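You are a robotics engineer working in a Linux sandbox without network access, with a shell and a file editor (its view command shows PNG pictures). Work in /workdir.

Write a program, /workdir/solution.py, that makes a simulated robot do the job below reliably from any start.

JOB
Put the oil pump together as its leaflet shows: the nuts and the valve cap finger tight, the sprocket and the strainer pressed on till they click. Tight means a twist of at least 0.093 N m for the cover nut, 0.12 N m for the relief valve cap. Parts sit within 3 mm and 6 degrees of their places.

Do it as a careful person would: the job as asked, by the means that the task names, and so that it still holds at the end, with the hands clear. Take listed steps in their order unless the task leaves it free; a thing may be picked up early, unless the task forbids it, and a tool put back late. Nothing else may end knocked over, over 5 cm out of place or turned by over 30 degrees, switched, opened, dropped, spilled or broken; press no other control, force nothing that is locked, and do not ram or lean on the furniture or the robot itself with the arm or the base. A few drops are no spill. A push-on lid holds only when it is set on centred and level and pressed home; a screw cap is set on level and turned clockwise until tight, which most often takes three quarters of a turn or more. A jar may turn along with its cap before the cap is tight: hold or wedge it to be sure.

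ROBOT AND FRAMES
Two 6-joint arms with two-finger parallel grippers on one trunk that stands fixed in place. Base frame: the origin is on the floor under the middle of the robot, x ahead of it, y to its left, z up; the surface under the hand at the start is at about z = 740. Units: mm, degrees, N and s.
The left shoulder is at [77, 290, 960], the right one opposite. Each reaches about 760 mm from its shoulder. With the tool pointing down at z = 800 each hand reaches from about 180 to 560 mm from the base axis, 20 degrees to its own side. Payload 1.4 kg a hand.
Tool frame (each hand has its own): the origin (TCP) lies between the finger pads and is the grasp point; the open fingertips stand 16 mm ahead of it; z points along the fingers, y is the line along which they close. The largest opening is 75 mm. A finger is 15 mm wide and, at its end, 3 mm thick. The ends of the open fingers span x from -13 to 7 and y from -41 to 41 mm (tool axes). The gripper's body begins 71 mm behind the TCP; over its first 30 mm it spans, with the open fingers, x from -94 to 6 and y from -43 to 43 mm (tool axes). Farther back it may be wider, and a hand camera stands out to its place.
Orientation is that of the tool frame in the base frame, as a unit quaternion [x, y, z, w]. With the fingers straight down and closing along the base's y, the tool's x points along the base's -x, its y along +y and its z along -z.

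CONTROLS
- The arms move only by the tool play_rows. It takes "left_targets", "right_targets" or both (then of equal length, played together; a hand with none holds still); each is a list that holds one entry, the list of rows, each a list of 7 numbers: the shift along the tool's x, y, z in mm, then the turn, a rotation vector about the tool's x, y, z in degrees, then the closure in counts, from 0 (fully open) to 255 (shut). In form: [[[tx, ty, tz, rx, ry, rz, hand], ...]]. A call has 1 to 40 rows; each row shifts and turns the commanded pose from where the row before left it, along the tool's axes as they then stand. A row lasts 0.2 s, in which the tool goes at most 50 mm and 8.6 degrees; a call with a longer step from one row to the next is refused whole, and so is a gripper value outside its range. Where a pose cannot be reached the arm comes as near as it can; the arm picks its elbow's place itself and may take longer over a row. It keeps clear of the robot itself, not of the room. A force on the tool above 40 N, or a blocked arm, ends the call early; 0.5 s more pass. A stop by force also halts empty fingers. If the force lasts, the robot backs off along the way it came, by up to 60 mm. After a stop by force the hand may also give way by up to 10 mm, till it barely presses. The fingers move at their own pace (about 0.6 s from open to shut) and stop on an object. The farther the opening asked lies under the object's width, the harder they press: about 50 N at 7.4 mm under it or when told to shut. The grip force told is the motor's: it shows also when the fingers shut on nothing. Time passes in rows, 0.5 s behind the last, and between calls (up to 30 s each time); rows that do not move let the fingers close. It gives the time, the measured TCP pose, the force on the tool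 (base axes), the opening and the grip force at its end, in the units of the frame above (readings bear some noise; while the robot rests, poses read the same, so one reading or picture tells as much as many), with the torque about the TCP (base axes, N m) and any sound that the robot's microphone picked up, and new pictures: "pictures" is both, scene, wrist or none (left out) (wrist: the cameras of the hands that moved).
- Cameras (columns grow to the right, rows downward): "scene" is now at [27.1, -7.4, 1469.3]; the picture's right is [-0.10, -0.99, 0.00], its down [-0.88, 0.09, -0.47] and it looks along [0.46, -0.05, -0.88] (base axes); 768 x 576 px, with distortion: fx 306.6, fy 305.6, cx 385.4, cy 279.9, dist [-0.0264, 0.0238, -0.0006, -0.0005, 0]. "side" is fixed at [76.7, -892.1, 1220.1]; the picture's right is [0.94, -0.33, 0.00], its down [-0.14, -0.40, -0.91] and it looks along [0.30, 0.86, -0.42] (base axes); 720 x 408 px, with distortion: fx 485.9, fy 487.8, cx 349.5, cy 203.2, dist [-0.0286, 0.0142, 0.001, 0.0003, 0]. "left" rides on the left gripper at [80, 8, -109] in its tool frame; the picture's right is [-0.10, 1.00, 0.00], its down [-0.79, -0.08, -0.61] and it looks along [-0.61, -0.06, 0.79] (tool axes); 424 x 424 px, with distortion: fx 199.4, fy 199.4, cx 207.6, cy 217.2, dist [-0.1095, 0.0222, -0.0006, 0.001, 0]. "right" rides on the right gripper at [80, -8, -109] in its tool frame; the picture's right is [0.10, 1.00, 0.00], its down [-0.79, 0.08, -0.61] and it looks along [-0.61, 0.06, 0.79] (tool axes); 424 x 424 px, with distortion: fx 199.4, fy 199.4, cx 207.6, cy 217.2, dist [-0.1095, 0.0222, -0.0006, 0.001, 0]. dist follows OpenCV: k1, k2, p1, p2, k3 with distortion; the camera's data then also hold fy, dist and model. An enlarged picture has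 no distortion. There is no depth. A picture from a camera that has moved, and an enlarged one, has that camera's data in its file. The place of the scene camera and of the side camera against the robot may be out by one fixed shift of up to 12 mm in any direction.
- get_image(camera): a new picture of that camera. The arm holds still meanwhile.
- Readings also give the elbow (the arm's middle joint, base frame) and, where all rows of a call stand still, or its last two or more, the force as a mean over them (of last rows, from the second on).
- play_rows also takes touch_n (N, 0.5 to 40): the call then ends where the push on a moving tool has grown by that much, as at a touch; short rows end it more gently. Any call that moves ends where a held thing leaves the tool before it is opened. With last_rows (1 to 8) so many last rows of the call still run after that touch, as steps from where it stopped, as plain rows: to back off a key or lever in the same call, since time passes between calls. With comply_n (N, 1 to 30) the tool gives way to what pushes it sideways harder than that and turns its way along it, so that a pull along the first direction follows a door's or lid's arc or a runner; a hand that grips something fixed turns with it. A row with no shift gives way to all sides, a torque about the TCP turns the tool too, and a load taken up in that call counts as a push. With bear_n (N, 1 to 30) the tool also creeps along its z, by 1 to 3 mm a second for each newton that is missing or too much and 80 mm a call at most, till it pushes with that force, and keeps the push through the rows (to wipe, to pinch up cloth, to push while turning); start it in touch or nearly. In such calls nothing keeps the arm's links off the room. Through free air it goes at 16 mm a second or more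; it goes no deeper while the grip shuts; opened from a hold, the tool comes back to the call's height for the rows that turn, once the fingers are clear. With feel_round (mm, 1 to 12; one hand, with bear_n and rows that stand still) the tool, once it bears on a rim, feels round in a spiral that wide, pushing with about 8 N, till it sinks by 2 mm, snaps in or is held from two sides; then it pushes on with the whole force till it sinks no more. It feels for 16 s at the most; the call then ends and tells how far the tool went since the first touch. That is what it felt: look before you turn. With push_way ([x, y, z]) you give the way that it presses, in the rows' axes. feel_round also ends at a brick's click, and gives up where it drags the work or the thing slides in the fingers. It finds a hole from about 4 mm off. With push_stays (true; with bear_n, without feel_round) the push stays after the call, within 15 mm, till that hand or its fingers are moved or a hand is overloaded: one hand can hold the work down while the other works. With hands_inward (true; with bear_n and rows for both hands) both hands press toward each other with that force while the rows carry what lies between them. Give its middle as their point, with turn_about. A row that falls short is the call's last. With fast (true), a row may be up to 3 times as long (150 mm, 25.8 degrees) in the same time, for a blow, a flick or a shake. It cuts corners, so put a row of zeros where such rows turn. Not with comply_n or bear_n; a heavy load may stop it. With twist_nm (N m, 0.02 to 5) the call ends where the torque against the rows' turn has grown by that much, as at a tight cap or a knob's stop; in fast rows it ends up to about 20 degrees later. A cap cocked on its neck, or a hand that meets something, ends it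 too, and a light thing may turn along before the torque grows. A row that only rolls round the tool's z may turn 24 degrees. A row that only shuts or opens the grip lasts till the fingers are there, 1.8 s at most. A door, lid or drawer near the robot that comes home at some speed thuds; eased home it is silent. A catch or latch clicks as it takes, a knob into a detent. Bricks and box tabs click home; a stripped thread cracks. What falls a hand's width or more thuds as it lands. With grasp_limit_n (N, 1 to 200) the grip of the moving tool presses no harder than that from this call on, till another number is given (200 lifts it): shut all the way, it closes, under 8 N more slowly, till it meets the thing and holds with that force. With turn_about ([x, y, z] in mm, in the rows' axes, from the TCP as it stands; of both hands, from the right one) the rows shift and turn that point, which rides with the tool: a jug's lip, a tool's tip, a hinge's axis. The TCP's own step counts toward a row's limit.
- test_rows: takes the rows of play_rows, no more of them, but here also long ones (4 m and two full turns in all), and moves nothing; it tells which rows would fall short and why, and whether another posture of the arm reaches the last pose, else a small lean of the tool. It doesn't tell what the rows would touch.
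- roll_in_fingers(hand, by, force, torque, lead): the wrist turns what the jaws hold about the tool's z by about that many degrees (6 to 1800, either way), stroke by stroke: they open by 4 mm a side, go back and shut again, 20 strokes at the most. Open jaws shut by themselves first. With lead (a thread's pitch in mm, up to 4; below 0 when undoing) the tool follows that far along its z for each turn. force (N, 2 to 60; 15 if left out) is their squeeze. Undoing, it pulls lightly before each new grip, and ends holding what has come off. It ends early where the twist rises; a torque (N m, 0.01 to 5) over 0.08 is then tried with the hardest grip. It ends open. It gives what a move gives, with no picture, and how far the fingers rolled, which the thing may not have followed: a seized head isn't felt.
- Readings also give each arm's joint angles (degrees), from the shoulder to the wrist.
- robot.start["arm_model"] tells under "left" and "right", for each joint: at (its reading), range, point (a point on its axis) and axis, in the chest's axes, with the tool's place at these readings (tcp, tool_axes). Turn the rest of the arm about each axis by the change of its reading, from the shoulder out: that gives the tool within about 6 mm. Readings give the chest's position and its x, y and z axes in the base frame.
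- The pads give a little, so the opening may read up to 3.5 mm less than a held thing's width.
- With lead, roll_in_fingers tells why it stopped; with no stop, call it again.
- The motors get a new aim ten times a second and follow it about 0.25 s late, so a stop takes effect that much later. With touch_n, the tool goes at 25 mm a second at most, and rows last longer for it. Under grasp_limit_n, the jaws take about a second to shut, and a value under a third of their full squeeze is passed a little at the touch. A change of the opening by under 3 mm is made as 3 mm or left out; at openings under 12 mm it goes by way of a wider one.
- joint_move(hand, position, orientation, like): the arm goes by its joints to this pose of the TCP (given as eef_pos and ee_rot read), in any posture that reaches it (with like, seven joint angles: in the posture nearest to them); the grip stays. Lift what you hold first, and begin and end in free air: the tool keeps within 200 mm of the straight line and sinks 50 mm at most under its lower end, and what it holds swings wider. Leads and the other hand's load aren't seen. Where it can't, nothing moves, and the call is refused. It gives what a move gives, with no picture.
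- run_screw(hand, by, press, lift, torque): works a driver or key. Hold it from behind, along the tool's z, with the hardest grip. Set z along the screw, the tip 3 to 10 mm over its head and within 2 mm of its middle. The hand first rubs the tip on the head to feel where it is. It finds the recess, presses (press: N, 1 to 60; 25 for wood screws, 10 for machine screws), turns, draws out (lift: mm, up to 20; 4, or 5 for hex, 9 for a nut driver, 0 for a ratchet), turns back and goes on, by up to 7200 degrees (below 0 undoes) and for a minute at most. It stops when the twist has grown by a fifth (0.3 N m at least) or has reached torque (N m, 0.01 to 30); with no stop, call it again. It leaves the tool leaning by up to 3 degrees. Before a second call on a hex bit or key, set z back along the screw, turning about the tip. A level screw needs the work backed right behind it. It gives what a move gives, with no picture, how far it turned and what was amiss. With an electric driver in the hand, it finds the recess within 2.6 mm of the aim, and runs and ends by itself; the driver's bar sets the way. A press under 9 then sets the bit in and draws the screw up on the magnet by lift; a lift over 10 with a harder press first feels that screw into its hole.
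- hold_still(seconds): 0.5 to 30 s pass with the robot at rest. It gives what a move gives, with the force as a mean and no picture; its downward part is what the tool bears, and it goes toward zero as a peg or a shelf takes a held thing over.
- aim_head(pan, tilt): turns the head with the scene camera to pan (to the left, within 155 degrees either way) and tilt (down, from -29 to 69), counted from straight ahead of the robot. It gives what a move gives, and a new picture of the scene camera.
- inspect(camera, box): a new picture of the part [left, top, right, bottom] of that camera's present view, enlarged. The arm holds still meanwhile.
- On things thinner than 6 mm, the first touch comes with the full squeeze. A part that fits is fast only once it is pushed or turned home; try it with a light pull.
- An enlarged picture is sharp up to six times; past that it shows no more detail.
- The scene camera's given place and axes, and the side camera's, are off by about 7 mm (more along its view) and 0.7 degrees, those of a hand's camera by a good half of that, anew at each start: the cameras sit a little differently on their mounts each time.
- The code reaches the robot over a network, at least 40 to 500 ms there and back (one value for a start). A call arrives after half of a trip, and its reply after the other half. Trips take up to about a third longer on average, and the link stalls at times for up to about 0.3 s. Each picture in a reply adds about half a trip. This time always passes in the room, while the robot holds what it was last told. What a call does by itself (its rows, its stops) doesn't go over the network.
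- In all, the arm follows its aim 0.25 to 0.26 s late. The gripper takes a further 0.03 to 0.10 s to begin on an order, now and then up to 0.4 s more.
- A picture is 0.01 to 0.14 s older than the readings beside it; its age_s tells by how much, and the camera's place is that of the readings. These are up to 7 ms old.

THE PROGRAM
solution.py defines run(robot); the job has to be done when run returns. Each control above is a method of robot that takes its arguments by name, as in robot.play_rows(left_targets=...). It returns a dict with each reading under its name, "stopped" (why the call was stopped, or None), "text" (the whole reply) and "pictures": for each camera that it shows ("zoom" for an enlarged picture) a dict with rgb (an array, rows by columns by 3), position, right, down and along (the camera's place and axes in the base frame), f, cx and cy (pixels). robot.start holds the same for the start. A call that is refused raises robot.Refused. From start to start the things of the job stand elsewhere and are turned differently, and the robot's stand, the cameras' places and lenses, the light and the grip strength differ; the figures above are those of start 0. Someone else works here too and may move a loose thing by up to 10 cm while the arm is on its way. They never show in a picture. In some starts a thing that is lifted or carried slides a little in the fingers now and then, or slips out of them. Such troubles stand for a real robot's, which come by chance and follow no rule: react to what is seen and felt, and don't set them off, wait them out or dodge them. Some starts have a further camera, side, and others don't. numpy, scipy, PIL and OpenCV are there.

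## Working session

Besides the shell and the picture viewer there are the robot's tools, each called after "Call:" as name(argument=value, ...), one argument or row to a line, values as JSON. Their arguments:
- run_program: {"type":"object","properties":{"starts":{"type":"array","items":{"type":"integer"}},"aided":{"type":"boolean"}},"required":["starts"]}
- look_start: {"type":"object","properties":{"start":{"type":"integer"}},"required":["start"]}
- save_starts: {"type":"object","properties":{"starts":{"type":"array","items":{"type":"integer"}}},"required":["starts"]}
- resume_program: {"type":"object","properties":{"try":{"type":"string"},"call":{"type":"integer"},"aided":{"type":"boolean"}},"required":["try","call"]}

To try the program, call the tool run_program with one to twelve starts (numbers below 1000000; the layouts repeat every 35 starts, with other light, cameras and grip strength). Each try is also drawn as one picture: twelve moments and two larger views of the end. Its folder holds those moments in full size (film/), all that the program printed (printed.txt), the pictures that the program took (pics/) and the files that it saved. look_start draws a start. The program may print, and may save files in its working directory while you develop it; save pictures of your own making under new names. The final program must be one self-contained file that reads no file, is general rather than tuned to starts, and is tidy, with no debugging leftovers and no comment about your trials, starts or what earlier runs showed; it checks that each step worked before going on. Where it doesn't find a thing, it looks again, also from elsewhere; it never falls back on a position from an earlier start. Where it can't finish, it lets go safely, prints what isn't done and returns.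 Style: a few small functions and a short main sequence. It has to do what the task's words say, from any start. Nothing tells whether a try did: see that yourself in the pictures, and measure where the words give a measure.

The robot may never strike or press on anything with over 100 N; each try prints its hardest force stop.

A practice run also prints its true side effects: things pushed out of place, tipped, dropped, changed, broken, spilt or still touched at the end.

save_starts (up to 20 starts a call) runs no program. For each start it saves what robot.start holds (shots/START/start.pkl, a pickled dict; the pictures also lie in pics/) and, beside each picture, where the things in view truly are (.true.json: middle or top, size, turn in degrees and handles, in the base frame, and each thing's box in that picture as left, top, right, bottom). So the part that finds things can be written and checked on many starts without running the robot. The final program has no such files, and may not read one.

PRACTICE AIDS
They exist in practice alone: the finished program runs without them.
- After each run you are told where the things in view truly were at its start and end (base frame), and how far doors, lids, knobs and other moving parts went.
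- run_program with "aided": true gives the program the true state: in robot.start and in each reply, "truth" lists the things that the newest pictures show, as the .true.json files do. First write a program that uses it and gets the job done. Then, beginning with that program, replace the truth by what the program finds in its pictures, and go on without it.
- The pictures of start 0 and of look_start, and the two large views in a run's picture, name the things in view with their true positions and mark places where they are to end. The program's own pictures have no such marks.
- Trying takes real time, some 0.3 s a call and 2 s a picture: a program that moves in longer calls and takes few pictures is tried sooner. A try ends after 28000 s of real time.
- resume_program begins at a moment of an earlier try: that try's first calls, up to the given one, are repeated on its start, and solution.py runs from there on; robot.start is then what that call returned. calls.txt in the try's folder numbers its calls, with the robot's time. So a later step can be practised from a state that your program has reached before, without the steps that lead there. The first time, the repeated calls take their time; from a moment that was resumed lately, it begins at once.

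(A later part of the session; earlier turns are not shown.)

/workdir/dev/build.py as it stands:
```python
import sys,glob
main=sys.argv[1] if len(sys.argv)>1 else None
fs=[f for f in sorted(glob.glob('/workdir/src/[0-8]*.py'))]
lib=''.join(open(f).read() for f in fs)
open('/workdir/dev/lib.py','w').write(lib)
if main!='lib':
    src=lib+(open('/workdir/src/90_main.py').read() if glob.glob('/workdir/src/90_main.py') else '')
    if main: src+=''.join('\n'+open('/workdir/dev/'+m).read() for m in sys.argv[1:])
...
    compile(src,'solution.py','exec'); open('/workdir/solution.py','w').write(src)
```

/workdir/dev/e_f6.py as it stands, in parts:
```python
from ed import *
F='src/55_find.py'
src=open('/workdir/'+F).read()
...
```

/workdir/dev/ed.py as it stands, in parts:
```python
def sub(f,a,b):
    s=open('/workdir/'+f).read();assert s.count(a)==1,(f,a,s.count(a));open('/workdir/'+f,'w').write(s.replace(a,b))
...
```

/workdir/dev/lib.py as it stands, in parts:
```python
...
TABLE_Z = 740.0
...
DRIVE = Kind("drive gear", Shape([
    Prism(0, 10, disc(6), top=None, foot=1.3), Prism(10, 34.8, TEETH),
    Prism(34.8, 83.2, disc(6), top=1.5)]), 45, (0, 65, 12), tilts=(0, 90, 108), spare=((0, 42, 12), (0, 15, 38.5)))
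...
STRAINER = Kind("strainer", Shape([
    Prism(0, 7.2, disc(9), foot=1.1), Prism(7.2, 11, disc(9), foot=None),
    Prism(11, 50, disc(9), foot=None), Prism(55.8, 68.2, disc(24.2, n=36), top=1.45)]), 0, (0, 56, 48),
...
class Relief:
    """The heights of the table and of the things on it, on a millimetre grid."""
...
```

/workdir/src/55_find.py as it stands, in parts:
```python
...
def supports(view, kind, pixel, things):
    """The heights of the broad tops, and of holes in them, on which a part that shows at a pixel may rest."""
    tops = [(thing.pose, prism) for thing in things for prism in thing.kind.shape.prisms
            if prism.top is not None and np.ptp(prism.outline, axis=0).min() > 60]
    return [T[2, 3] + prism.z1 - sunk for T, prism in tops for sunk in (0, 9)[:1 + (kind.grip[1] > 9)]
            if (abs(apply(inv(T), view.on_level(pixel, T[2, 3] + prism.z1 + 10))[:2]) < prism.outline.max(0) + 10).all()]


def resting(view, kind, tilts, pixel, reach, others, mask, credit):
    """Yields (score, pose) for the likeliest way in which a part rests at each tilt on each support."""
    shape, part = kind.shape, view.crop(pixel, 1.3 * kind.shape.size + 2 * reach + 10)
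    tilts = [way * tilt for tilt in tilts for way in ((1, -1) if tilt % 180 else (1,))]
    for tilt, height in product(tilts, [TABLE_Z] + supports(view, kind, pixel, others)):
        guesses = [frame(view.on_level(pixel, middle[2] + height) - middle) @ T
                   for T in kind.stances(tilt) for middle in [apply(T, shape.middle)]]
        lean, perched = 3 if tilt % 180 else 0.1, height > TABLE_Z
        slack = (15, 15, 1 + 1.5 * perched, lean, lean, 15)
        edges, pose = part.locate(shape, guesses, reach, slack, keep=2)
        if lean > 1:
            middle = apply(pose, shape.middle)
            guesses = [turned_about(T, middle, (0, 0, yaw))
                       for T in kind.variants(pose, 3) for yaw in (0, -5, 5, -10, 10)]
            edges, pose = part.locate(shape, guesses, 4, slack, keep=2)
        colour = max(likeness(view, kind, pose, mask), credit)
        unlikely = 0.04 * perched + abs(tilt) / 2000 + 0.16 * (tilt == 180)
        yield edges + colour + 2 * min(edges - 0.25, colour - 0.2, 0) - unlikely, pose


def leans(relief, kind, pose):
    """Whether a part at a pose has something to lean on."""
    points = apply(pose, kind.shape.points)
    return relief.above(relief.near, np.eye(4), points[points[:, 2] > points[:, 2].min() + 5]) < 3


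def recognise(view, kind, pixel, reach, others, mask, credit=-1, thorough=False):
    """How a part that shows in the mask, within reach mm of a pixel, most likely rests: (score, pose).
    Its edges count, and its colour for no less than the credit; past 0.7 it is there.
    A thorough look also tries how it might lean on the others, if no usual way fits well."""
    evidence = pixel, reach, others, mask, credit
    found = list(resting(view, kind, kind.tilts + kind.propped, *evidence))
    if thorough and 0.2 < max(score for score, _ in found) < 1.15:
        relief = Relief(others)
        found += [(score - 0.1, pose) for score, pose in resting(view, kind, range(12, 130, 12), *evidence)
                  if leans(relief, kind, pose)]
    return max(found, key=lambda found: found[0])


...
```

```bash
cd /workdir; cat src/25_parts.py; cat dev/t_reg.py dev/t_lean.py
```

```text
# ---------------------------------------------------------------- the pump and its parts

STUDS = ((47, 0), (-46, 30), (-46, -30))
DRIVE_X, IDLER_X, VALVE_X, SOCKET_X = -16, 16, 94, -92
FLOOR_Z, DECK_Z, STUD_Z, VALVE_Z, SOCKET_Z = 26.3, 51.0, 68.2, 72.0, 52.0
CASING = oblong(116, 84, 10)
TEETH = toothed(8, [(10.35, 2.2), (15.8, 2.6), (19.65, 0.9)])


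@dataclass(eq=False)
class Kind:
    """A kind of thing.  Its shape repeats every period degrees about z (0: round).  The fingers
    close on grip = (x, z, width), at multiples of flats degrees (0: anywhere), with squeeze N;
    spare grips only serve to shift it while it lies.  It rests at one of the tilts, or propped;
    let go at a toppling tilt, it falls to a lesser one."""
    name: str
    shape: Shape
    period: float = 360
    grip: tuple = None
    flats: float = 0
    squeeze: float = 200
    colour: str = "grey"
    tilts: tuple = (0,)
    propped: tuple = ()
    toppling: tuple = ()
    spare: tuple = ()

    def variants(self, T, count=6):
        """The frame, turned about its z in steps that cover the shape's period."""
        return list(T @ spin(2, np.arange(count) * self.period / count)) if 0 < self.period < 180 else [T]

    def stances(self, tilt):
        """Its frames when it rests at a tilt on level 0, facing all ways within half a turn."""
        if tilt % 180 == 0:
            T = raised(spin(1, tilt), self.shape.prisms[-1].z1 * (tilt != 0))
            return self.variants(T) if self.period < 180 else list(spin(2, np.arange(0, 360, 15)) @ T)
        T = max(self.variants(spin(1, tilt), 4), key=self.shape.lowest)
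        return list(spin(2, np.arange(0, 180, 15)) @ raised(T, -self.shape.lowest(T)))


BODY = Kind("pump body", Shape([
    Prism(0, 11.2, box(-124.85, 124.85, -59.85, 59.85), foot=None),
    Prism(11.2, FLOOR_Z, CASING, top=None),
    Prism(FLOOR_Z, DECK_Z, CASING, foot=None, holes=[oblong(73, 41, 20.5, 9)]),
    Prism(FLOOR_Z, 51.3, disc(4.7, IDLER_X, n=16), top=0.8),
    Prism(11.2, VALVE_Z, disc(16.9, VALVE_X, n=32), holes=[disc(8.2, VALVE_X)], mouth=1.55),
    Prism(11.2, SOCKET_Z, disc(16.9, SOCKET_X, n=32), holes=[disc(9.2, SOCKET_X)], mouth=1.55),
    *(Prism(DECK_Z, STUD_Z, disc(3.9, *stud, n=16), top=0.8, foot=None) for stud in STUDS)], step=2), colour="blue")
DRIVE = Kind("drive gear", Shape([
    Prism(0, 10, disc(6), top=None, foot=1.3), Prism(10, 34.8, TEETH),
    Prism(34.8, 83.2, disc(6), top=1.5)]), 45, (0, 65, 12), tilts=(0, 90, 108), spare=((0, 42, 12), (0, 15, 38.5)))
IDLER = Kind("idler gear", Shape([
    Prism(0, 25, TEETH, holes=[disc(5.4)], mouth=1.15)]), 45, (0, 13, 38.5), 22.5, tilts=(0, 90))
COVER = Kind("cover", Shape([
    Prism(1.7, 7.9, CASING, holes=[disc(4.75, *stud) for stud in STUDS]),
    Prism(7.9, 30, disc(13.95, DRIVE_X), holes=[disc(6.5, DRIVE_X)])], step=2), 360, (DRIVE_X, 19, 27.6))
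NUT = Kind("nut", Shape([
    Prism(0.2, 1.8, disc(8.85), top=0.4),
    Prism(1.8, 12.8, hexagon(13), holes=[disc(4.3)])], step=0.8), 60, (0, 4.5, 13), 60,
    colour="brass", tilts=(0, 97, 180), toppling=(30, 112))
PLUNGER = Kind("plunger", Shape([
    Prism(0, 22, disc(8), top=0.55, foot=2)], step=0.8), 0, (0, 12.5, 16), colour="brass",
    tilts=(0, 90, 180), toppling=(112,))
SPRING = Kind("spring", Shape([
    Prism(1, 27, disc(7), holes=[disc(4.9)])], step=1), 0, (0, 16, 14), squeeze=15, colour="red", tilts=(0, 90))
CAP = Kind("valve cap", Shape([
    Prism(0, 6.5, disc(7.8), top=None, foot=1), Prism(6.5, 8.55, disc(13.6)),
    Prism(8.55, 19.5, hexagon(22)[::-1, ::-1], top=1.05)], step=1), 60, (0, 11.5, 22.5), 60, tilts=(0, 46, 104, 180))
SPROCKET = Kind("sprocket", Shape([
    Prism(0.2, 5.1, toothed(18, [(22.65, 2.9), (27, 0.78)])),
    Prism(5.1, 19.8, disc(12), top=1.95)]), 20, (0, 8, 24),
    tilts=(0, 135, 180), propped=(22, 36), toppling=(60,), spare=((0, -3, 53),))
STRAINER = Kind("strainer", Shape([
    Prism(0, 7.2, disc(9), foot=1.1), Prism(7.2, 11, disc(9), foot=None),
    Prism(11, 50, disc(9), foot=None), Prism(55.8, 68.2, disc(24.2, n=36), top=1.45)]), 0, (0, 56, 48),
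    tilts=(0, 74, 180), toppling=(100,), spare=((0, 30, 18), (0, 18, 18)))
GEAR_BOARD = Kind("gear board", Shape([Prism(0, 18, oblong(224, 80, 3, 3))], step=4), 180, colour="wood")
VALVE_BOARD = Kind("valve board", Shape([Prism(0, 24, oblong(230, 64, 3, 3))], step=4), 180, colour="wood")
LEAFLET = Kind("leaflet", Shape([
    Prism(0, 13.25 * k, box(9.65 * (k - 11), 97, -212, 212)) for k in range(1, 21)], step=99))
CAR = Kind("car", Shape([Prism(0, z, box(-1500, x, y, 900)) for x, y, z in (
    (260, -5, 130), (260, 20, 230), (260, 55, 290), (80, 110, 760))], step=999))


@dataclass(eq=False)
class Thing:
    kind: Kind
    pose: np.ndarray
    fitted: bool = False
    held: np.ndarray = None
    origin: np.ndarray = None
    screwed: float = 0

    @property
    def middle(self):
        return apply(self.pose, self.kind.shape.middle)

    @property
    def solid(self):
        return self.kind.shape.prisms, self.pose

    @property
    def points(self):
        return apply(self.pose, self.kind.shape.points)

    def gap(self, other):
        return norm(other.middle - self.middle) - (other.kind.shape.size + self.kind.shape.size) / 2


PLATFORM = Thing(Kind("platform", Shape([Prism(0, 852, box(-100, 166, -452, 452))], step=200)), np.eye(4))
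EAVES = [Prism(835, 860, box(-100, 192, -474, 474))], np.eye(4)  # how far the platform may get into a view


from lb import *
import time,re
N={v:k for k,v in KINDS.items()}
cnt=0;tot=0
for n in map(int,sys.argv[1:]):
  for s in runs(n):
    L=log(n,s);B=None
    for i,e in enumerate(L):
        if e['tag']=='bench': B=e
        if e['tag']=='look' and e['by'][-1]=='examine' and i+1<len(L) and L[i+1]['tag']=='say':
            m=re.match(r'\s+recognised (.*?) (-?\d\.\d\d) ',L[i+1]['text'])
            if not m: continue
            tot+=1
            if not 0.2<float(m[2])<1.15: continue
            K=BYNAME[m[1]];v=view(e);things=[Thing(BYNAME[nm],T,f) for nm,T,f in B['things']]
            px=v.extent/2;c=[t for t in things if t.kind is K and not t.fitted]
            t=min(c,key=lambda t:norm(v.pixels(t.middle)-px)) if c else None
            if t is None or norm(v.pixels(t.middle)-px)>150: continue
            others=[o for o in things if o is not t]
            mask=~v.covered([(fingers(e['w']),e['pose'])],8)&unexplained(v,K.colour,others);cr=0.35 if unit(v.eye-t.middle)[2]<0.6 else 0.2
            a=recognise(v,K,v.pixels(t.middle),20,others,mask,cr);b=recognise(v,K,v.pixels(t.middle),20,others,mask,cr,True);cnt+=1
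            if b[0]>a[0]: print(n,s,i,K.name,'logged',m[2],'%.2f tilt %.0f -> %.2f tilt %.0f'%(a[0],tilt_of(a[1]),b[0],tilt_of(b[1])),'moved',b[1][:3,3]-a[1][:3,3],flush=True)
print(cnt,'of',tot)
from t_cock import *
R='035_start723';VB=Thing(VALVE_BOARD,frame((478,-270,740),(0,0,-90)));c=np.array((438,-195,768.));ims=[]
for i in (814,816,837,839,943,945,970,972,974,1001,1030,1057):
    v=load(R,i)
    # swing the camera so that the board fits
    s,P=v.locate(VB.kind.shape,[VB.pose],30,(20,20,2,.5,.5,5),rough=20);v.camera=VB.pose@inv(P)@v.camera
    mask=unexplained(v,'grey',[VB])&(v.rgb.mean(2)>80);out=[]
    for th in (False,True):
        t0=time.time();sc,T=recognise(v,STRAINER,v.pixels(c),20,[VB],mask,0.2,th);out.append('%.2f tilt %3.0f %s %.1fs'%(sc,tilt_of(T),apply(T,STRAINER.shape.middle)-c,time.time()-t0))
    print(i,'board %.2f'%s,*out,sep=' | ');ims.append(draw(v,[(STRAINER.shape,T),(VB.kind.shape,VB.pose)],300))
mont(ims,6,'v.png')
```

```bash
cd /workdir/dev; export OPENBLAS_NUM_THREADS=1; cat > /tmp/e1.py <<'EOF'
from ed import sub
sub('src/55_find.py','''def resting(view, kind, tilts, pixel, reach, others, mask, credit):
    """Yields (score, pose) for the likeliest way in which a part rests at each tilt on each support."""''','''def resting(view, kind, tilts, heights, pixel, reach, mask, credit):
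    """Yields (score, pose) for the likeliest way in which a part rests at each tilt on each height."""''')
sub('src/55_find.py','''product(tilts, [TABLE_Z] + supports(view, kind, pixel, others)):''','''product(tilts, heights):''')
sub('src/55_find.py','''    A thorough look also tries how it might lean on the others, if no usual way fits well."""
    evidence = pixel, reach, others, mask, credit
    found = list(resting(view, kind, kind.tilts + kind.propped, *evidence))
    if thorough and 0.2 < max(score for score, _ in found) < 1.15:
        relief = Relief(others)
        found += [(score - 0.1, pose) for score, pose in resting(view, kind, range(12, 130, 12), *evidence)
                  if leans(relief, kind, pose)]''','''    A thorough look also tries how a long part might lean on the others, if no usual way fits well."""
    evidence, heights = (pixel, reach, mask, credit), [TABLE_Z] + supports(view, kind, pixel, others)
    found = list(resting(view, kind, kind.tilts + kind.propped, heights, *evidence))
    if thorough and kind in (DRIVE, STRAINER) and 0.2 < max(score for score, _ in found) < 0.95:
        relief, aslant = Relief(others), resting(view, kind, range(24, 130, 12), [TABLE_Z], *evidence)
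        found += [(score - 0.13, pose) for score, pose in aslant if leans(relief, kind, pose)]''')
EOF
PYTHONPATH=. python3 /tmp/e1.py; python3 build.py lib; (timeout 500 python3 t_lean.py > /tmp/lean.txt 2>&1 &) ; timeout 550 python3 t_reg.py 28 29 30 31 32 33 34; cat /tmp/lean.txt
```

```text
291 of 1073
814 | board 0.44 | 0.44 tilt  77 [-4.   5.1 14.6] 0.7s | 0.89 tilt  47 [ -8.8 -25.5  -0. ] 2.3s
816 | board 0.23 | 0.35 tilt  75 [ 32.7   7.6 -10.3] 0.7s | 0.35 tilt  75 [ 32.7   7.6 -10.3] 2.4s
837 | board 0.32 | 0.58 tilt 180 [ 9.6 12.7 29.6] 0.7s | 0.80 tilt  37 [-3.3 -0.5  3.1] 2.4s
839 | board 0.27 | 0.43 tilt  73 [ 10.   13.2 -10.2] 0.7s | 0.55 tilt  58 [ -7.  -24.1  -4.2] 2.4s
943 | board 0.54 | 0.64 tilt 180 [ 8.8 -7.6 19.7] 0.7s | 1.15 tilt  46 [ -6.4 -20.   -3.2] 2.4s
945 | board 0.50 | 0.84 tilt  73 [ -1.7 -23.8 -11.2] 0.2s | 0.99 tilt  47 [-10.4 -22.   -0.5] 2.0s
970 | board 0.56 | 0.45 tilt  75 [  8.5  -2.3 -10. ] 0.7s | 0.82 tilt  47 [ -4.7 -22.1   1.3] 2.5s
972 | board 0.62 | 0.54 tilt  73 [ 26.7 -13.9 -10.2] 0.2s | 0.61 tilt  59 [22.5 -9.1 -3.8] 1.8s
974 | board 0.54 | 0.46 tilt  75 [  7.3 -24.2 -11. ] 0.7s | 1.07 tilt  47 [ -5.3 -20.8  -2.6] 2.2s
1001 | board 0.24 | 0.43 tilt  77 [ -5.4 -27.2 -10.1] 0.6s | 0.60 tilt  95 [ -5.4 -25.4  -0.2] 2.1s
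1030 | board 0.45 | 0.57 tilt 180 [12.9 -9.6  5.9] 0.6s | 0.69 tilt  58 [ -6.5 -22.8  -4.7] 2.1s
1057 | board 0.53 | 0.46 tilt  67 [ -2.3 -14.7 -10.2] 0.6s | 0.61 tilt  48 [ -4.2 -24.4   0.6] 2.1s
```

```bash
cd /workdir/dev; cat d_run.py; echo ------; cat d_log.py | head -80; echo -----; cat build.py; ls ../runs | tail -15; grep -n "" ../runs/035_start723/printed.txt | head -30
```

```text
B=[];_run=run;_print=print
def print(*a): say('PRINT',*a);_print(*a)
def status(b,arm,label):
    thing=arm.load;P=inv(b.body.pose)@arm.pose@thing.held;r=arm.reply
    say(f"  {label}: at",P[:3,3],'tilt %.1f'%tilt_of(P),'yaw %.0f'%yaw_of(P),'F',r[arm.name+'_force'],'Mz',r[arm.name+'_wrist_torque'][2],'w',arm.width,'lag %.1f'%arm.lag,(arm.stopped or '')[:40],r.get('heard') or '')
_settle=settle
def settle(b,arm,place):
    h=_settle(b,arm,place);say('  seen %.2f'%[e for e in LOG if e['tag']=='look'][-1]['fits'][0][2],'high %.1f'%(-99 if h is None else h),twist(inv(b.body.pose)@place.part.pose));return h
_overview=overview
def overview(robot):
    tr=robot.aim_head(pan=0,tilt=60).get('truth');v=_overview(robot);LOG.append(dict(tag='overview',truth=tr,jpg=cv2.imencode('.jpg',v.rgb,[cv2.IMWRITE_JPEG_QUALITY,97,cv2.IMWRITE_JPEG_SAMPLING_FACTOR,cv2.IMWRITE_JPEG_SAMPLING_FACTOR_444])[1],camera=v.camera,focal=v.focal,centre=v.centre));return v
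def state(b): return dict(tag='bench',body=b.body.pose,things=[(t.kind.name,t.pose,t.fitted) for t in b.things],fixtures=[(t.kind.name,t.pose) for t in b.fixtures],correction=b.correction,table=b.table,arms=[(a.foot,a.offsets,a.mount,a.magnify) for a in b.arms])
_survey=survey
def survey(b):
    B[:]=[b];_survey(b);LOG.append(state(b));say('survey',len([t for t in b.things if t.kind.grip]),'parts',[f'{t.kind.name} {tilt_of(t.pose):.0f}' for t in b.things if tilt_of(t.pose)>5])
_adjust=adjust
def adjust(arm,*a): arm.misses=_adjust(arm,*a);return arm.misses
_calibrate=calibrate
def calibrate(a,*x):
    try: _calibrate(a,*x)
    finally: say(a.name,'cal',getattr(a,'misses',None),'foot',(a.foot-a.stand)[:3,3],'off',a.offsets,'mag %.4f'%a.magnify)
_recognise=recognise
def recognise(v,kind,*a):
    r=_recognise(v,kind,*a)
    if hasattr(v,'entry'): v.entry['fits']=[(NAMES[id(kind.shape)],r[1],*r)];say('  recognised',kind.name,'%.2f'%r[0],r[1][:3,3],'tilt %.0f'%tilt_of(r[1]),'low %.1f'%kind.shape.lowest(r[1]))
    return r
_examine=examine
def examine(b,t):
    p=t.middle;r=_examine(b,t);say('  moved by',t.middle-p,r);LOG.append(state(b));return r
_mount=mount
def mount(b,place): say('>>',place.kind.name,'t',max(a.reply['time_s'] for a in b.arms));_mount(b,place)
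def run(robot):
    try: _run(robot)
    except Exception: print('Trace',traceback.format_exc()[-900:])
    finally: dump()
_run0=_run
HOME={'drive gear':[(-16,0,798)],'idler gear':[(16,0,779)],'pump cover':[(0,0,807)],'relief plunger':[(94,0,767)],'relief spring':[(94,0,792)],'cover nut':[(*s,806) for s in STUDS],'drive sprocket':[(-16,0,833)],'relief valve cap':[(94,0,816)],'pickup strainer':[(-92,0,806)]}
def _run(robot):
    _run0(robot)
    tr=robot.aim_head(pan=0,tilt=60).get('truth') or []
    for b in [t for t in tr if t['name']=='oil pump body']:
        T=inv(frame((*b['centre'][:2],0),(0,0,b['yaw'])))
        rows=[(min(norm(apply(T,t['centre'])-h) for h in HOME[t['name']]),t['tilt'],t['name']) for t in tr if t['name'] in HOME]
        _print('END',len(rows),'parts, worst %.1f mm %s;'%max(rows)[::2],'tilts',[(n,t) for _,t,n in rows if t>1])
_feed=feed
def feed(arm,goal,*a):
    m=_feed(arm,goal,*a);status(B[0],arm,f'fed {m}');return m
_push=Arm.push
def push(arm,T,p,f):
    _push(arm,T,p,f)
    if arm.load: status(B[0],arm,f'push {f}')
Arm.push=push
_swing=Arm.swing
def swing(arm,axis,angle,*a,**k):
    h=heading(arm.pose);m=arm.reply[arm.name+'_wrist_torque'][2];_swing(arm,axis,angle,*a,**k)
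    if arm.load: status(B[0],arm,'stroke %.0f of %.0f Mz0 %.2f'%((h-heading(arm.pose)+20)%360-20,-angle,m))
Arm.swing=swing
------
import pickle,time,traceback,inspect as _insp
LOG=[];T0=time.process_time()
KINDS={'oil pump body':BODY,'drive gear':DRIVE,'idler gear':IDLER,'pump cover':COVER,'relief plunger':PLUNGER,'relief spring':SPRING,'cover nut':NUT,'drive sprocket':SPROCKET,'relief valve cap':CAP,'pickup strainer':STRAINER,'gear board':GEAR_BOARD,'valve board':VALVE_BOARD,'platform':PLATFORM.kind}
NAMES={id(v.shape):k for k,v in KINDS.items()};NAMES[id(PADS)]='pads'
np.set_printoptions(precision=1,suppress=True,linewidth=200)
def _stack(): return [f.name for f in traceback.extract_stack()[:-2] if f.name not in('<module>','run','<genexpr>','<lambda>') and not f.name.startswith('_')][-6:]
def say(*a): LOG.append(dict(tag='say',text=' '.join(map(str,a))))
_note=Arm.note
def note(s,r):
    _note(s,r);s.reply=r
    LOG.append(dict(tag='move',hand=s.name,t=r['time_s'],q=s.q.copy(),pose=s.pose,w=s.width,F=r[s.name+'_force'],M=r[s.name+'_wrist_torque'],stopped=s.stopped,by=_stack(),text=r.get('text'),extra={k:v for k,v in r.items() if not k.startswith(('left','right','chest','head','stopped')) and k not in('pictures','text','arm_model','truth','stopped','time_s')}))
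Arm.note=note
_play=Arm.play
def play(s,frames=(),*a,**k):
    aim=frames[-1] if len(frames) else s.aim
    _play(s,frames,*a,**k);LOG[-1]['aim']=aim;LOG[-1]['opt']=k
Arm.play=play
_slide=Arm.slide
def slide(s,T,*a,**k):
    _slide(s,T,*a,**k);LOG[-1]['point']=a[1] if len(a)>1 else k.get('point',PINCH);LOG[-1]['wantpose']=T
Arm.slide=slide
_look=Arm.look
def look(s,*a,**k):
    v=_look(s,*a,**k)
    v.entry=dict(tag='look',hand=s.name,by=_stack(),jpg=cv2.imencode('.jpg',v.rgb,[cv2.IMWRITE_JPEG_QUALITY,95,cv2.IMWRITE_JPEG_SAMPLING_FACTOR,cv2.IMWRITE_JPEG_SAMPLING_FACTOR_444])[1],camera=v.camera,focal=v.focal,centre=v.centre,pose=s.pose,q=s.q.copy(),w=s.width,fits=[],
        screens=[(next((n for n,K in KINDS.items() if K.shape.prisms is p),None),T) for p,T in v.screens]);LOG.append(v.entry);return v
Arm.look=look
_locate=View.locate
def locate(s,shape,guesses,*a,**k):
    r=_locate(s,shape,guesses,*a,**k)
    if hasattr(s,'entry'): s.entry['fits'].append((NAMES.get(id(shape)),guesses[0],*r))
    return r
View.locate=locate
_plan=plan
def plan(b,thing,*a,**k):
    t=time.process_time();r=_plan(b,thing,*a,**k);x=r[0];thing=x.thing;lean=lambda T:round(180-tilt_of(T))
    LOG.append(dict(tag='say',text=f"plan {thing.kind.name} {x.arm.name} final={r[1]} grip {x.grip[1]} tilt {tilt_of(thing.pose):.0f}>{tilt_of(x.goal):.0f} cost {x.cost:.1f} lean {lean(thing.pose@x.grasp)}>{lean(x.goal@x.grasp)} q {x.arm.solve(thing.pose@x.grasp).round()} {x.arm.solve(x.goal@x.grasp).round()} {time.process_time()-t:.1f}s"));return r
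def dump():
    pickle.dump(LOG,open('log.pkl','wb'));_print('MB',__import__('resource').getrusage(0).ru_maxrss//1024,'cpu',round(time.process_time()-T0),'calls',sum(e['tag']=='move' for e in LOG),'looks',sum(e['tag']=='look' for e in LOG))
-----
import sys,glob
main=sys.argv[1] if len(sys.argv)>1 else None
fs=[f for f in sorted(glob.glob('/workdir/src/[0-8]*.py'))]
lib=''.join(open(f).read() for f in fs)
open('/workdir/dev/lib.py','w').write(lib)
if main!='lib':
    src=lib+(open('/workdir/src/90_main.py').read() if glob.glob('/workdir/src/90_main.py') else '')
    if main: src+=''.join('\n'+open('/workdir/dev/'+m).read() for m in sys.argv[1:])
    src=__import__('re').sub(r'\n+(# -{20})',r'\n\n\n\1',src)
    compile(src,'solution.py','exec'); open('/workdir/solution.py','w').write(src)
034_start487
034_start488
034_start489
035_start723
035_start724
035_start725
035_start726
035_start727
035_start728
035_start729
035_start730
035_start731
035_start732
035_start733
035_start734
1:Attempt 1 at the nut: the nut is not where it was.
2:Attempt 1 at the strainer: the right arm did not arrive: stopped in row 15 (right hand): the held thing left the tool; the commanded pose is now the measured one.
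3:Attempt 2 at the strainer: the strainer is not where it was.
4:Attempt 3 at the strainer: the strainer is not where it was.
5:Attempt 4 at the strainer: the strainer is not where it was.
6:Attempt 5 at the strainer: the strainer is not where it was.
7:Attempt 6 at the strainer: no way was found to bring the strainer to its place.
8:Attempt 7 at the strainer: the strainer is not where it was.
9:Attempt 8 at the strainer: something is in the way of the right hand.
10:Not done: strainer.
```

```bash
cd /workdir; cat src/40_arm.py; cat src/60_calibrate.py; grep -n "held thing left" -B3 -A6 runs/035_start723/calls.txt | cut -c1-200 | head -30; sed -n 325,340p runs/035_start729/calls.txt | cut -c1-150
```

```text
# ---------------------------------------------------------------- arms

LINKS = [(2, (20, 0, 0)), (1, (0, 0, 264)), (1, (-60, 0, 245)), (1, (0, 0, 74)), (0, (0, 0, 0)), (2, (44, 0, 166.3))]
LOWEST, HIGHEST = np.array([-140, -36, 28, -86, -84, -114]), np.array([140, 112, 168, 86, 84, 114])
STIFFNESS = np.array([1400, 1400, 1400, 175, 175, 175])  # N mm per degree
STRETCHED = 42  # below this angle of the elbow, the arm is so straight that it is apt to swing
OPEN = 75
PINCH = np.array([0, 0, 10.0])
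FINGER = np.array([(-52, -75, 22), (-20, -31, 9), (2, -15.5, 4.5), (15, -4.5, 3)])
PADS = Shape(wires=[np.array(wire) * (1, side, 1) for side in (1, -1) for wire in (
    [(6.1, 37.5, 14.6), (-4.7, 37.5, 14.6), (-15.5, 37.5, 3.3), (-29.8, 37.5, -18.7)],
    [(6.4, 39.9, 14.1), (8.1, 42.6, -8.7)])], step=0.7)


def forward(q):
    """The tool's frame, from the arm's foot, at these joint angles."""
    T = np.eye(4)
    for angle, (axis, link) in zip(np.moveaxis(np.asarray(q, float), -1, 0), LINKS):
        T = T @ spin(axis, angle) @ frame(link)
    return T


def backward(T):
    """The joint angles that give these tool frames; NaN where they are out of reach."""
    wrist = T[..., :3, 3] - T[..., :3, :3] @ LINKS[5][1]
    yaw = np.degrees(np.arctan2(wrist[..., 1], wrist[..., 0]))
    M = spin(2, -yaw) @ T
    pitch = np.arctan2(M[..., 0, 2], M[..., 2, 2]) % (2 * np.pi)
    sway, roll = -np.arcsin(M[..., 1, 2].clip(-1, 1)), np.arctan2(M[..., 1, 0], M[..., 1, 1])
    x = np.hypot(wrist[..., 0], wrist[..., 1]) - 20 - 74 * np.sin(pitch)
    z = wrist[..., 2] - 74 * np.cos(pitch)
    upper, fore = 264, np.hypot(60, 245)
    cosine = (x * x + z * z - upper ** 2 - fore ** 2) / (2 * upper * fore)
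    bend = np.arccos(np.where(abs(cosine) <= 1, cosine, np.nan))
    shoulder = np.arctan2(x, z) - np.arctan2(fore * np.sin(bend), upper + fore * np.cos(bend))
    elbow = bend + np.arctan2(60, 245)
    return np.stack([yaw, *np.degrees([shoulder, elbow, pitch - shoulder - elbow, sway, roll])], -1)


def camera_room(q):
    """How many mm the hand's camera has to spare beside the arm's own foot."""
    x, y, z = np.moveaxis(forward(q)[..., :3, :] @ (80, 0, -109, 1), -1, 0)
    return np.sqrt(x * x + y * y + np.maximum(z, 0) ** 2) - 102


def leeway(q):
    """About how many degrees the joints keep from where they cannot go; negative or NaN beyond that."""
    return np.minimum(np.minimum(q - LOWEST, HIGHEST - q).min(-1), camera_room(q) / 3)


def finger_section(z):
    """How far back a finger reaches and how thick it is at this z of the tool frame."""
    return np.interp(z, FINGER[:, 0], FINGER[:, 1]), np.interp(z, FINGER[:, 0], FINGER[:, 2])


def fingers(width):
    """The fingers at an opening, as prisms in the tool frame."""
    levels = (-52, -30, -15, -4, 4, 10, 16)
    return [Prism(z0, z1, box(back, 7.5, *sorted((side * width / 2, side * (width / 2 + thick)))))
            for z0, z1 in zip(levels, levels[1:]) for back, thick in [finger_section(z0)] for side in (1, -1)]


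@cache
def finger_points(width):
    return np.array([(x, side * (width / 2 + y), z) for z in (15, 12, 9, 5, 1, -4, -10, -17, -25, -34, -43, -52)
                     for back, thick in [finger_section(z)] for x in np.linspace(back, 7, 2 + int((7 - back) / 6))
                     for y in (0, thick) for side in (1, -1)])


def block_points(x0, x1, half, z0, z1):
    axes = [np.linspace(a, b, 2 + int((b - a) / 22)) for a, b in ((x0, x1), (-half, half), (z0, z1))]
    return np.array([p for p in product(*axes) if p[0] in (x0, x1) or abs(p[1]) == half or p[2] == z1])


PALM = np.vstack([block_points(-96, 8, 48, -100, -62), block_points(-90, -5, 42, -240, -110),
                  block_points(66, 96, 20, -135, -100), block_points(10, 50, 12, -155, -125)])
SIGHT = np.linspace((12, 0, -8), (80, 0, -109), 15)  # along the camera's line of sight to the jaws


def eased(corners):
    """The tool's frames, a row apart, on a way through joint angles that slows down at each of them."""
    path = []
    for a, b in zip(corners, corners[1:]):
        fine = forward(np.linspace(a, b, 9))
        steps = np.array([twist(inv(A) @ B) for A, B in zip(fine, fine[1:])])
        count = int(np.ceil(8 * 1.25 * max(norm(steps[:, :3], axis=1).max() / 40, norm(steps[:, 3:], axis=1).max() / 8)))
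        u = np.linspace(0, 1, count + 1)[1:, None]
        path.extend(forward(a + (b - a) * (u + u * u * (3 - 2 * u)) / 2))
    return path


def gently(frames):
    """The frames, with more in between where a stretched arm's elbow would move fast."""
    path, elbows = frames[:1], np.nan_to_num(backward(np.array(frames))[:, 2], nan=20)
    for a, b, ends in zip(frames, frames[1:], zip(elbows, elbows[1:])):
        way, count = twist(inv(a) @ b), 1 + int(np.ptp(ends) / 2.5 * (min(ends) < STRETCHED + 6))
        path += [a @ frame(u * way[:3], u * way[3:]) for u in np.linspace(0, 1, count + 1)[1:]]
    return path


class Arm:
    """One arm.  Its pose is where the tool truly is: the readings, corrected by calibration."""

    def __init__(self, robot, name):
        self.robot, self.name, self.side = robot, name, 1 if name == "left" else -1
        self.lens = robot.start["pictures"][name]
        self.stand = self.foot = frame((60, 300 * self.side, 960))
        axes = np.c_[(-0.0976 * self.side, 0.9952, 0), (-0.787, -0.0772 * self.side, -0.612),
                     (-0.609, -0.0597 * self.side, 0.791)]
        self.mount = self.bracket = frame((80.1, 7.85 * self.side, -109.2), Rotation.from_matrix(axes).as_matrix())
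        self.offsets, self.magnify, self.closure = np.zeros(6), 1.0, 0
        self.parking = np.array([40.0 * self.side, -22, 112, 86, 0, 0])
        self.load, self.clicked, self.calibrated = None, False, False
        self.note(robot.start)
        self.aim = forward(self.q)

    def note(self, reply):
        turn = Rotation.from_quat(reply[f"{self.name}_ee_rot"]).as_matrix()
        self.q = backward(inv(self.stand) @ frame(reply[f"{self.name}_eef_pos"], turn))
        self.width, self.stopped = reply[f"{self.name}_grip_width"], reply["stopped"]
        self.clicked |= any(sound in str(reply.get("heard")) for sound in ("snap", "click"))

    def tool(self, q):
        return self.foot @ forward(q + self.offsets)

    def solve(self, T):
        return backward(inv(self.foot) @ T) - self.offsets

    @property
    def pose(self):
        return self.tool(self.q)

    @property
    def lag(self):
        """How far the tool stays above its command: a measure of how hard it rests on something."""
        return apply(forward(self.q), PINCH)[2] - apply(self.aim, PINCH)[2]

    def play(self, frames=(), rest=1, **options):
        """Takes the commanded pose through frames, given from the arm's stand, a row each."""
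        frames = gently([self.aim, *self.reachable(frames)])
        rows = [twist(inv(a) @ b) for a, b in zip(frames, frames[1:])] + [np.zeros(6)] * rest
        for first in range(0, len(rows), 40):
            targets = [[*map(float, row), self.closure] for row in rows[first:first + 40]]
            reply = self.robot.play_rows(**{f"{self.name}_targets": [targets]}, **options)
            self.note(reply)
            if self.stopped:
                break
            if "out of reach" in reply["text"]:  # a row fell short, and the rest was left out
                return self.ease()
        self.aim = forward(self.q) if self.stopped else frames[-1]
        if self.q[2] < STRETCHED and not self.stopped:
            self.note(self.robot.hold_still(seconds=0.5))

    def reachable(self, solution):
        if not np.isfinite(solution).all():
            raise Trouble(f"the {self.name} arm cannot reach that far")
        return solution

    def slide(self, T, step=8.0, point=PINCH):
        """Moves the command by the way from where the tool is to a pose, which also makes up for
        friction and load.  point is the place in the tool frame that matters most."""
        want, now = forward(self.reachable(self.solve(T))), forward(self.q)
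        shift = apply(want, point) - apply(now, point)
        turn = twist(want @ inv(now))[3:]
        turn *= norm(turn) > 0.7
        count = 2 + int(max(norm(shift) / step, norm(turn) / 5))
        self.play([frame(u * shift) @ turned_about(self.aim, apply(self.aim, point), u * turn)
                   for u in np.arange(1, count + 1) / count])

    def rise(self, height):
        """Lifts the tool by a height, or by as much of it as the arm reaches."""
        tools = np.array([raised(self.pose, h) for h in np.linspace(height, height / 5, 5)])
        for T in tools[leeway(self.solve(tools)) > -1][:1]:
            self.slide(T)
            if self.pose[2, 3] < T[2, 3] - 8:
                self.slide(T)
            if self.pose[2, 3] < T[2, 3] - 11:
                raise Trouble(f"the {self.name} hand is held fast")

    def approach(self, stations, point=PINCH):
        """Takes the tool through poses; each makes up for what the one before missed."""
        for T in stations:
            self.slide(T, point=point)
            if self.stopped:
                break

    def wiggle(self, radius, turn):
        """Circles the command round where it is, turning it to and fro."""
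        u = np.linspace(0, 1, 33)[1:]
        self.play([frame(size * radius * np.array([np.cos(a), np.sin(a), 0]))
                   @ turned_about(self.aim, apply(self.aim, PINCH), (0, 0, size * turn * np.sin(a / 2)))
                   for a, size in zip(8 * np.pi * u, np.sin(np.pi * u))])

    def swing(self, axis, angle, sink=0, **options):
        """Turns the tool about the upright line through a point."""
        now, shares = forward(self.q), np.linspace(0, 1, int(abs(angle) / 8) + 2)[1:]
        frames = forward(self.solve(np.array([turned_about(self.pose, axis, (0, 0, angle * u)) for u in shares])))
        frames[:, :3, :3] = self.aim[:3, :3] @ now[:3, :3].T @ frames[:, :3, :3]
        frames[:, :3, 3] += self.aim[:3, 3] - now[:3, 3] - sink * UP
        self.play(frames, **options)

    def push(self, T, point, force):
        """Pushes straight down with a point of the tool that is held up at the pose T: each joint
        is commanded beyond that pose by as much as it gives under the force."""
        q = self.solve(T)
        levers = (self.tool(q + 0.01 * np.eye(6)) - self.tool(q))[:, 2] @ (*point, 1) / np.radians(0.01)
        way = twist(inv(self.aim) @ forward(np.clip(q - force * levers / STIFFNESS, LOWEST, HIGHEST)))
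        shares = np.linspace(0, 1, 4 + int(norm(way) / 6))[1:]
        self.play([self.aim @ frame(u * way[:3], u * way[3:]) for u in shares], rest=3)

    def ease(self):
        """Ends any push: the arm is sent to where it is."""
        T = self.stand @ forward(self.q)
        self.note(self.robot.joint_move(hand=self.name, position=T[:3, 3].tolist(),
                                        orientation=Rotation.from_matrix(T[:3, :3]).as_quat().tolist()))
        self.aim = inv(self.stand) @ T

    def open_to(self, width, **options):
        self.closure = int(np.clip(round(255 * (1 - width / OPEN)), 0, 255))
        self.play(**options)

    def look(self, point, span, screens=()):
        """An enlarged view from the hand's camera that covers span mm about a point."""
        wide = View(self.lens, self.pose @ self.mount)
        picture = self.robot.inspect(camera=self.name, box=wide.box(point, max(span * wide.scale(point), 71)))
        view = View(picture["pictures"]["zoom"], wide.camera, [(fingers(self.width), self.pose), *screens])
        view.focal *= self.magnify
        return view


# ---------------------------------------------------------------- calibration

def viewpoints(arm, point, relief, far, clear):
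    """Joint angles from which the hand's camera sees a point, and the camera's places from that point."""
    uniform, n = RANDOM.uniform, 6000
    tools = spin(2, uniform(-180, 180, n)) @ spin(1, uniform(140, 210, n)) @ spin(0, uniform(-20, 20, n))
    eyes = -tools[:, :3, :3] @ unit(np.array([-0.42, 0, 0.9])) * uniform(*far, (n, 1))
    tools[:, :3, 3] = point + eyes - tools[:, :3, :3] @ arm.mount[:3, 3]
    q = arm.solve(tools)
    outward = q[:, 0] * arm.side
    fit = (leeway(q) > 4) & (q[:, 2] > 45) & (outward > -76) & (outward < 45 + 60 * (point[0] < 200))
    fit[fit] = relief.headroom(tools[fit], finger_points(OPEN)) > clear
    return q[fit], eyes[fit]


def varied(q, eyes, count):
    """So many of the viewpoints: near ones, in postures as unlike each other as may be."""
    distance = norm(eyes, axis=1)
    chosen = [q[distance.argmin()]] if len(q) else []
    while 0 < len(chosen) < count:
        apart = np.min([norm((q - other) * (2, 2, 2, 1, 1, 0.6), axis=1) for other in chosen], 0)
        chosen.append(q[(apart - 0.3 * distance).argmax()])
    return sorted(chosen, key=lambda q: q[5])


def adjust(arm, body, pads, sights):
    """Fits the arm's foot, joint offsets and camera to what the camera saw: its own pads, and
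    the body from several postures.  Returns by how many mm each sight is missed."""
    spread = np.r_[14, 12, 3, 0.6, 0.6, [2.5] * 6, [3.5] * 3, [0.3] * 3, 0.007]
    centre = frame(body.kind.shape.middle)
    q, seen = (np.array(column) for column in zip(*sights))
    seen = seen @ centre

    def misses(x):
        x = x * spread
        arm.foot, arm.offsets = arm.stand @ frame(x[:3], (*x[3:5], 0)), x[5:11]
        arm.mount, arm.magnify = frame(x[11:14]) @ arm.bracket @ frame(turn=x[14:17]), 1 + x[17]
        deep = np.ones((4, 4))
        deep[2, 3] = arm.magnify
        gaps = inv(body.pose @ centre) @ arm.tool(q) @ arm.mount @ (seen * deep)
        turns = Rotation.from_matrix(gaps[:, :3, :3]).as_rotvec(degrees=True)
        return np.r_[gaps[:, :3, 3].ravel() / 0.6, turns.ravel() / 0.15,
                     (apply(arm.mount, pads * deep[:3, 3]) - PINCH) / 0.25, x / spread]

    x = least_squares(misses, np.zeros(18), max_nfev=15).x
    x = least_squares(misses, x, loss="soft_l1", f_scale=1.5, max_nfev=25).x
    return 0.6 * norm(misses(x)[:3 * len(q)].reshape(-1, 3), axis=1)


def calibrate(arm, body, relief, screens):
    """Learns where the hand and its camera truly are, by looking at the body from all round."""
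    sights, pads = [], None
    arm.open_to(OPEN)
    postures, eyes = viewpoints(arm, body.middle, relief, (240, 420), 60)
    ahead = arm.tool(postures)[:, 0, 3] > 200
    for q in varied(postures[ahead], eyes[ahead], 8):
        with suppress(Trouble):  # a posture that it gets to instead serves as well
            travel(arm, q, relief)
        if pads is None:
            view = arm.look(apply(arm.pose, PINCH), 105)
            view.screens = []
            score, T = view.locate(PADS, view.depths(arm.pose, 12, 9), 9, (4, 4, 4, 0.3, 0.3, 0.3), level=False)
            pads = apply(inv(view.camera) @ T, PINCH) if score > 0.6 else None
        view = arm.look(body.middle, 290 if sights else 350, screens)
        guesses = [turned_about(T, body.middle, (0, 0, yaw))
                   for T in view.depths(body.pose, 20, 3) for yaw in (-4, 0, 4)]
        score, T = view.locate(BODY.shape, guesses, 80, (25, 25, 25, 6, 6, 6), level=False, rough=25)
        if score > 0.48:
            seen = inv(view.camera) @ T
            seen[2, 3] /= arm.magnify
            sights.append((arm.q, seen))
            if pads is not None:
                misses = adjust(arm, body, pads, sights)
    if pads is None or len(sights) < 4 or np.sort(misses)[-2] > 4:
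        raise Trouble(f"the {arm.name} hand's camera could not be calibrated")
    arm.calibrated = True


def find_platform(arms):
    """The robot's own platform in the scene camera's frame, whose shift the calibrated arms tell."""
    q = np.array([0, 20, 110, 50, 0, 0])
    shift = np.mean([arm.tool(q) - arm.stand @ forward(q) for arm in arms], 0)[:2, 3]
    return Thing(PLATFORM.kind, frame((*shift, 0)))


325 655.2 s play_rows
326 656.7 s play_rows
327 658.0 s play_rows
328 659.3 s play_rows
329 663.3 s play_rows
330 664.2 s joint_move
331 665.3 s play_rows
332 667.3 s play_rows
333 667.5 s inspect
334 668.0 s inspect
335 672.0 s play_rows
336 673.5 s play_rows
337 673.7 s inspect
338 674.2 s inspect
339 676.9 s play_rows
340 677.1 s inspect
```

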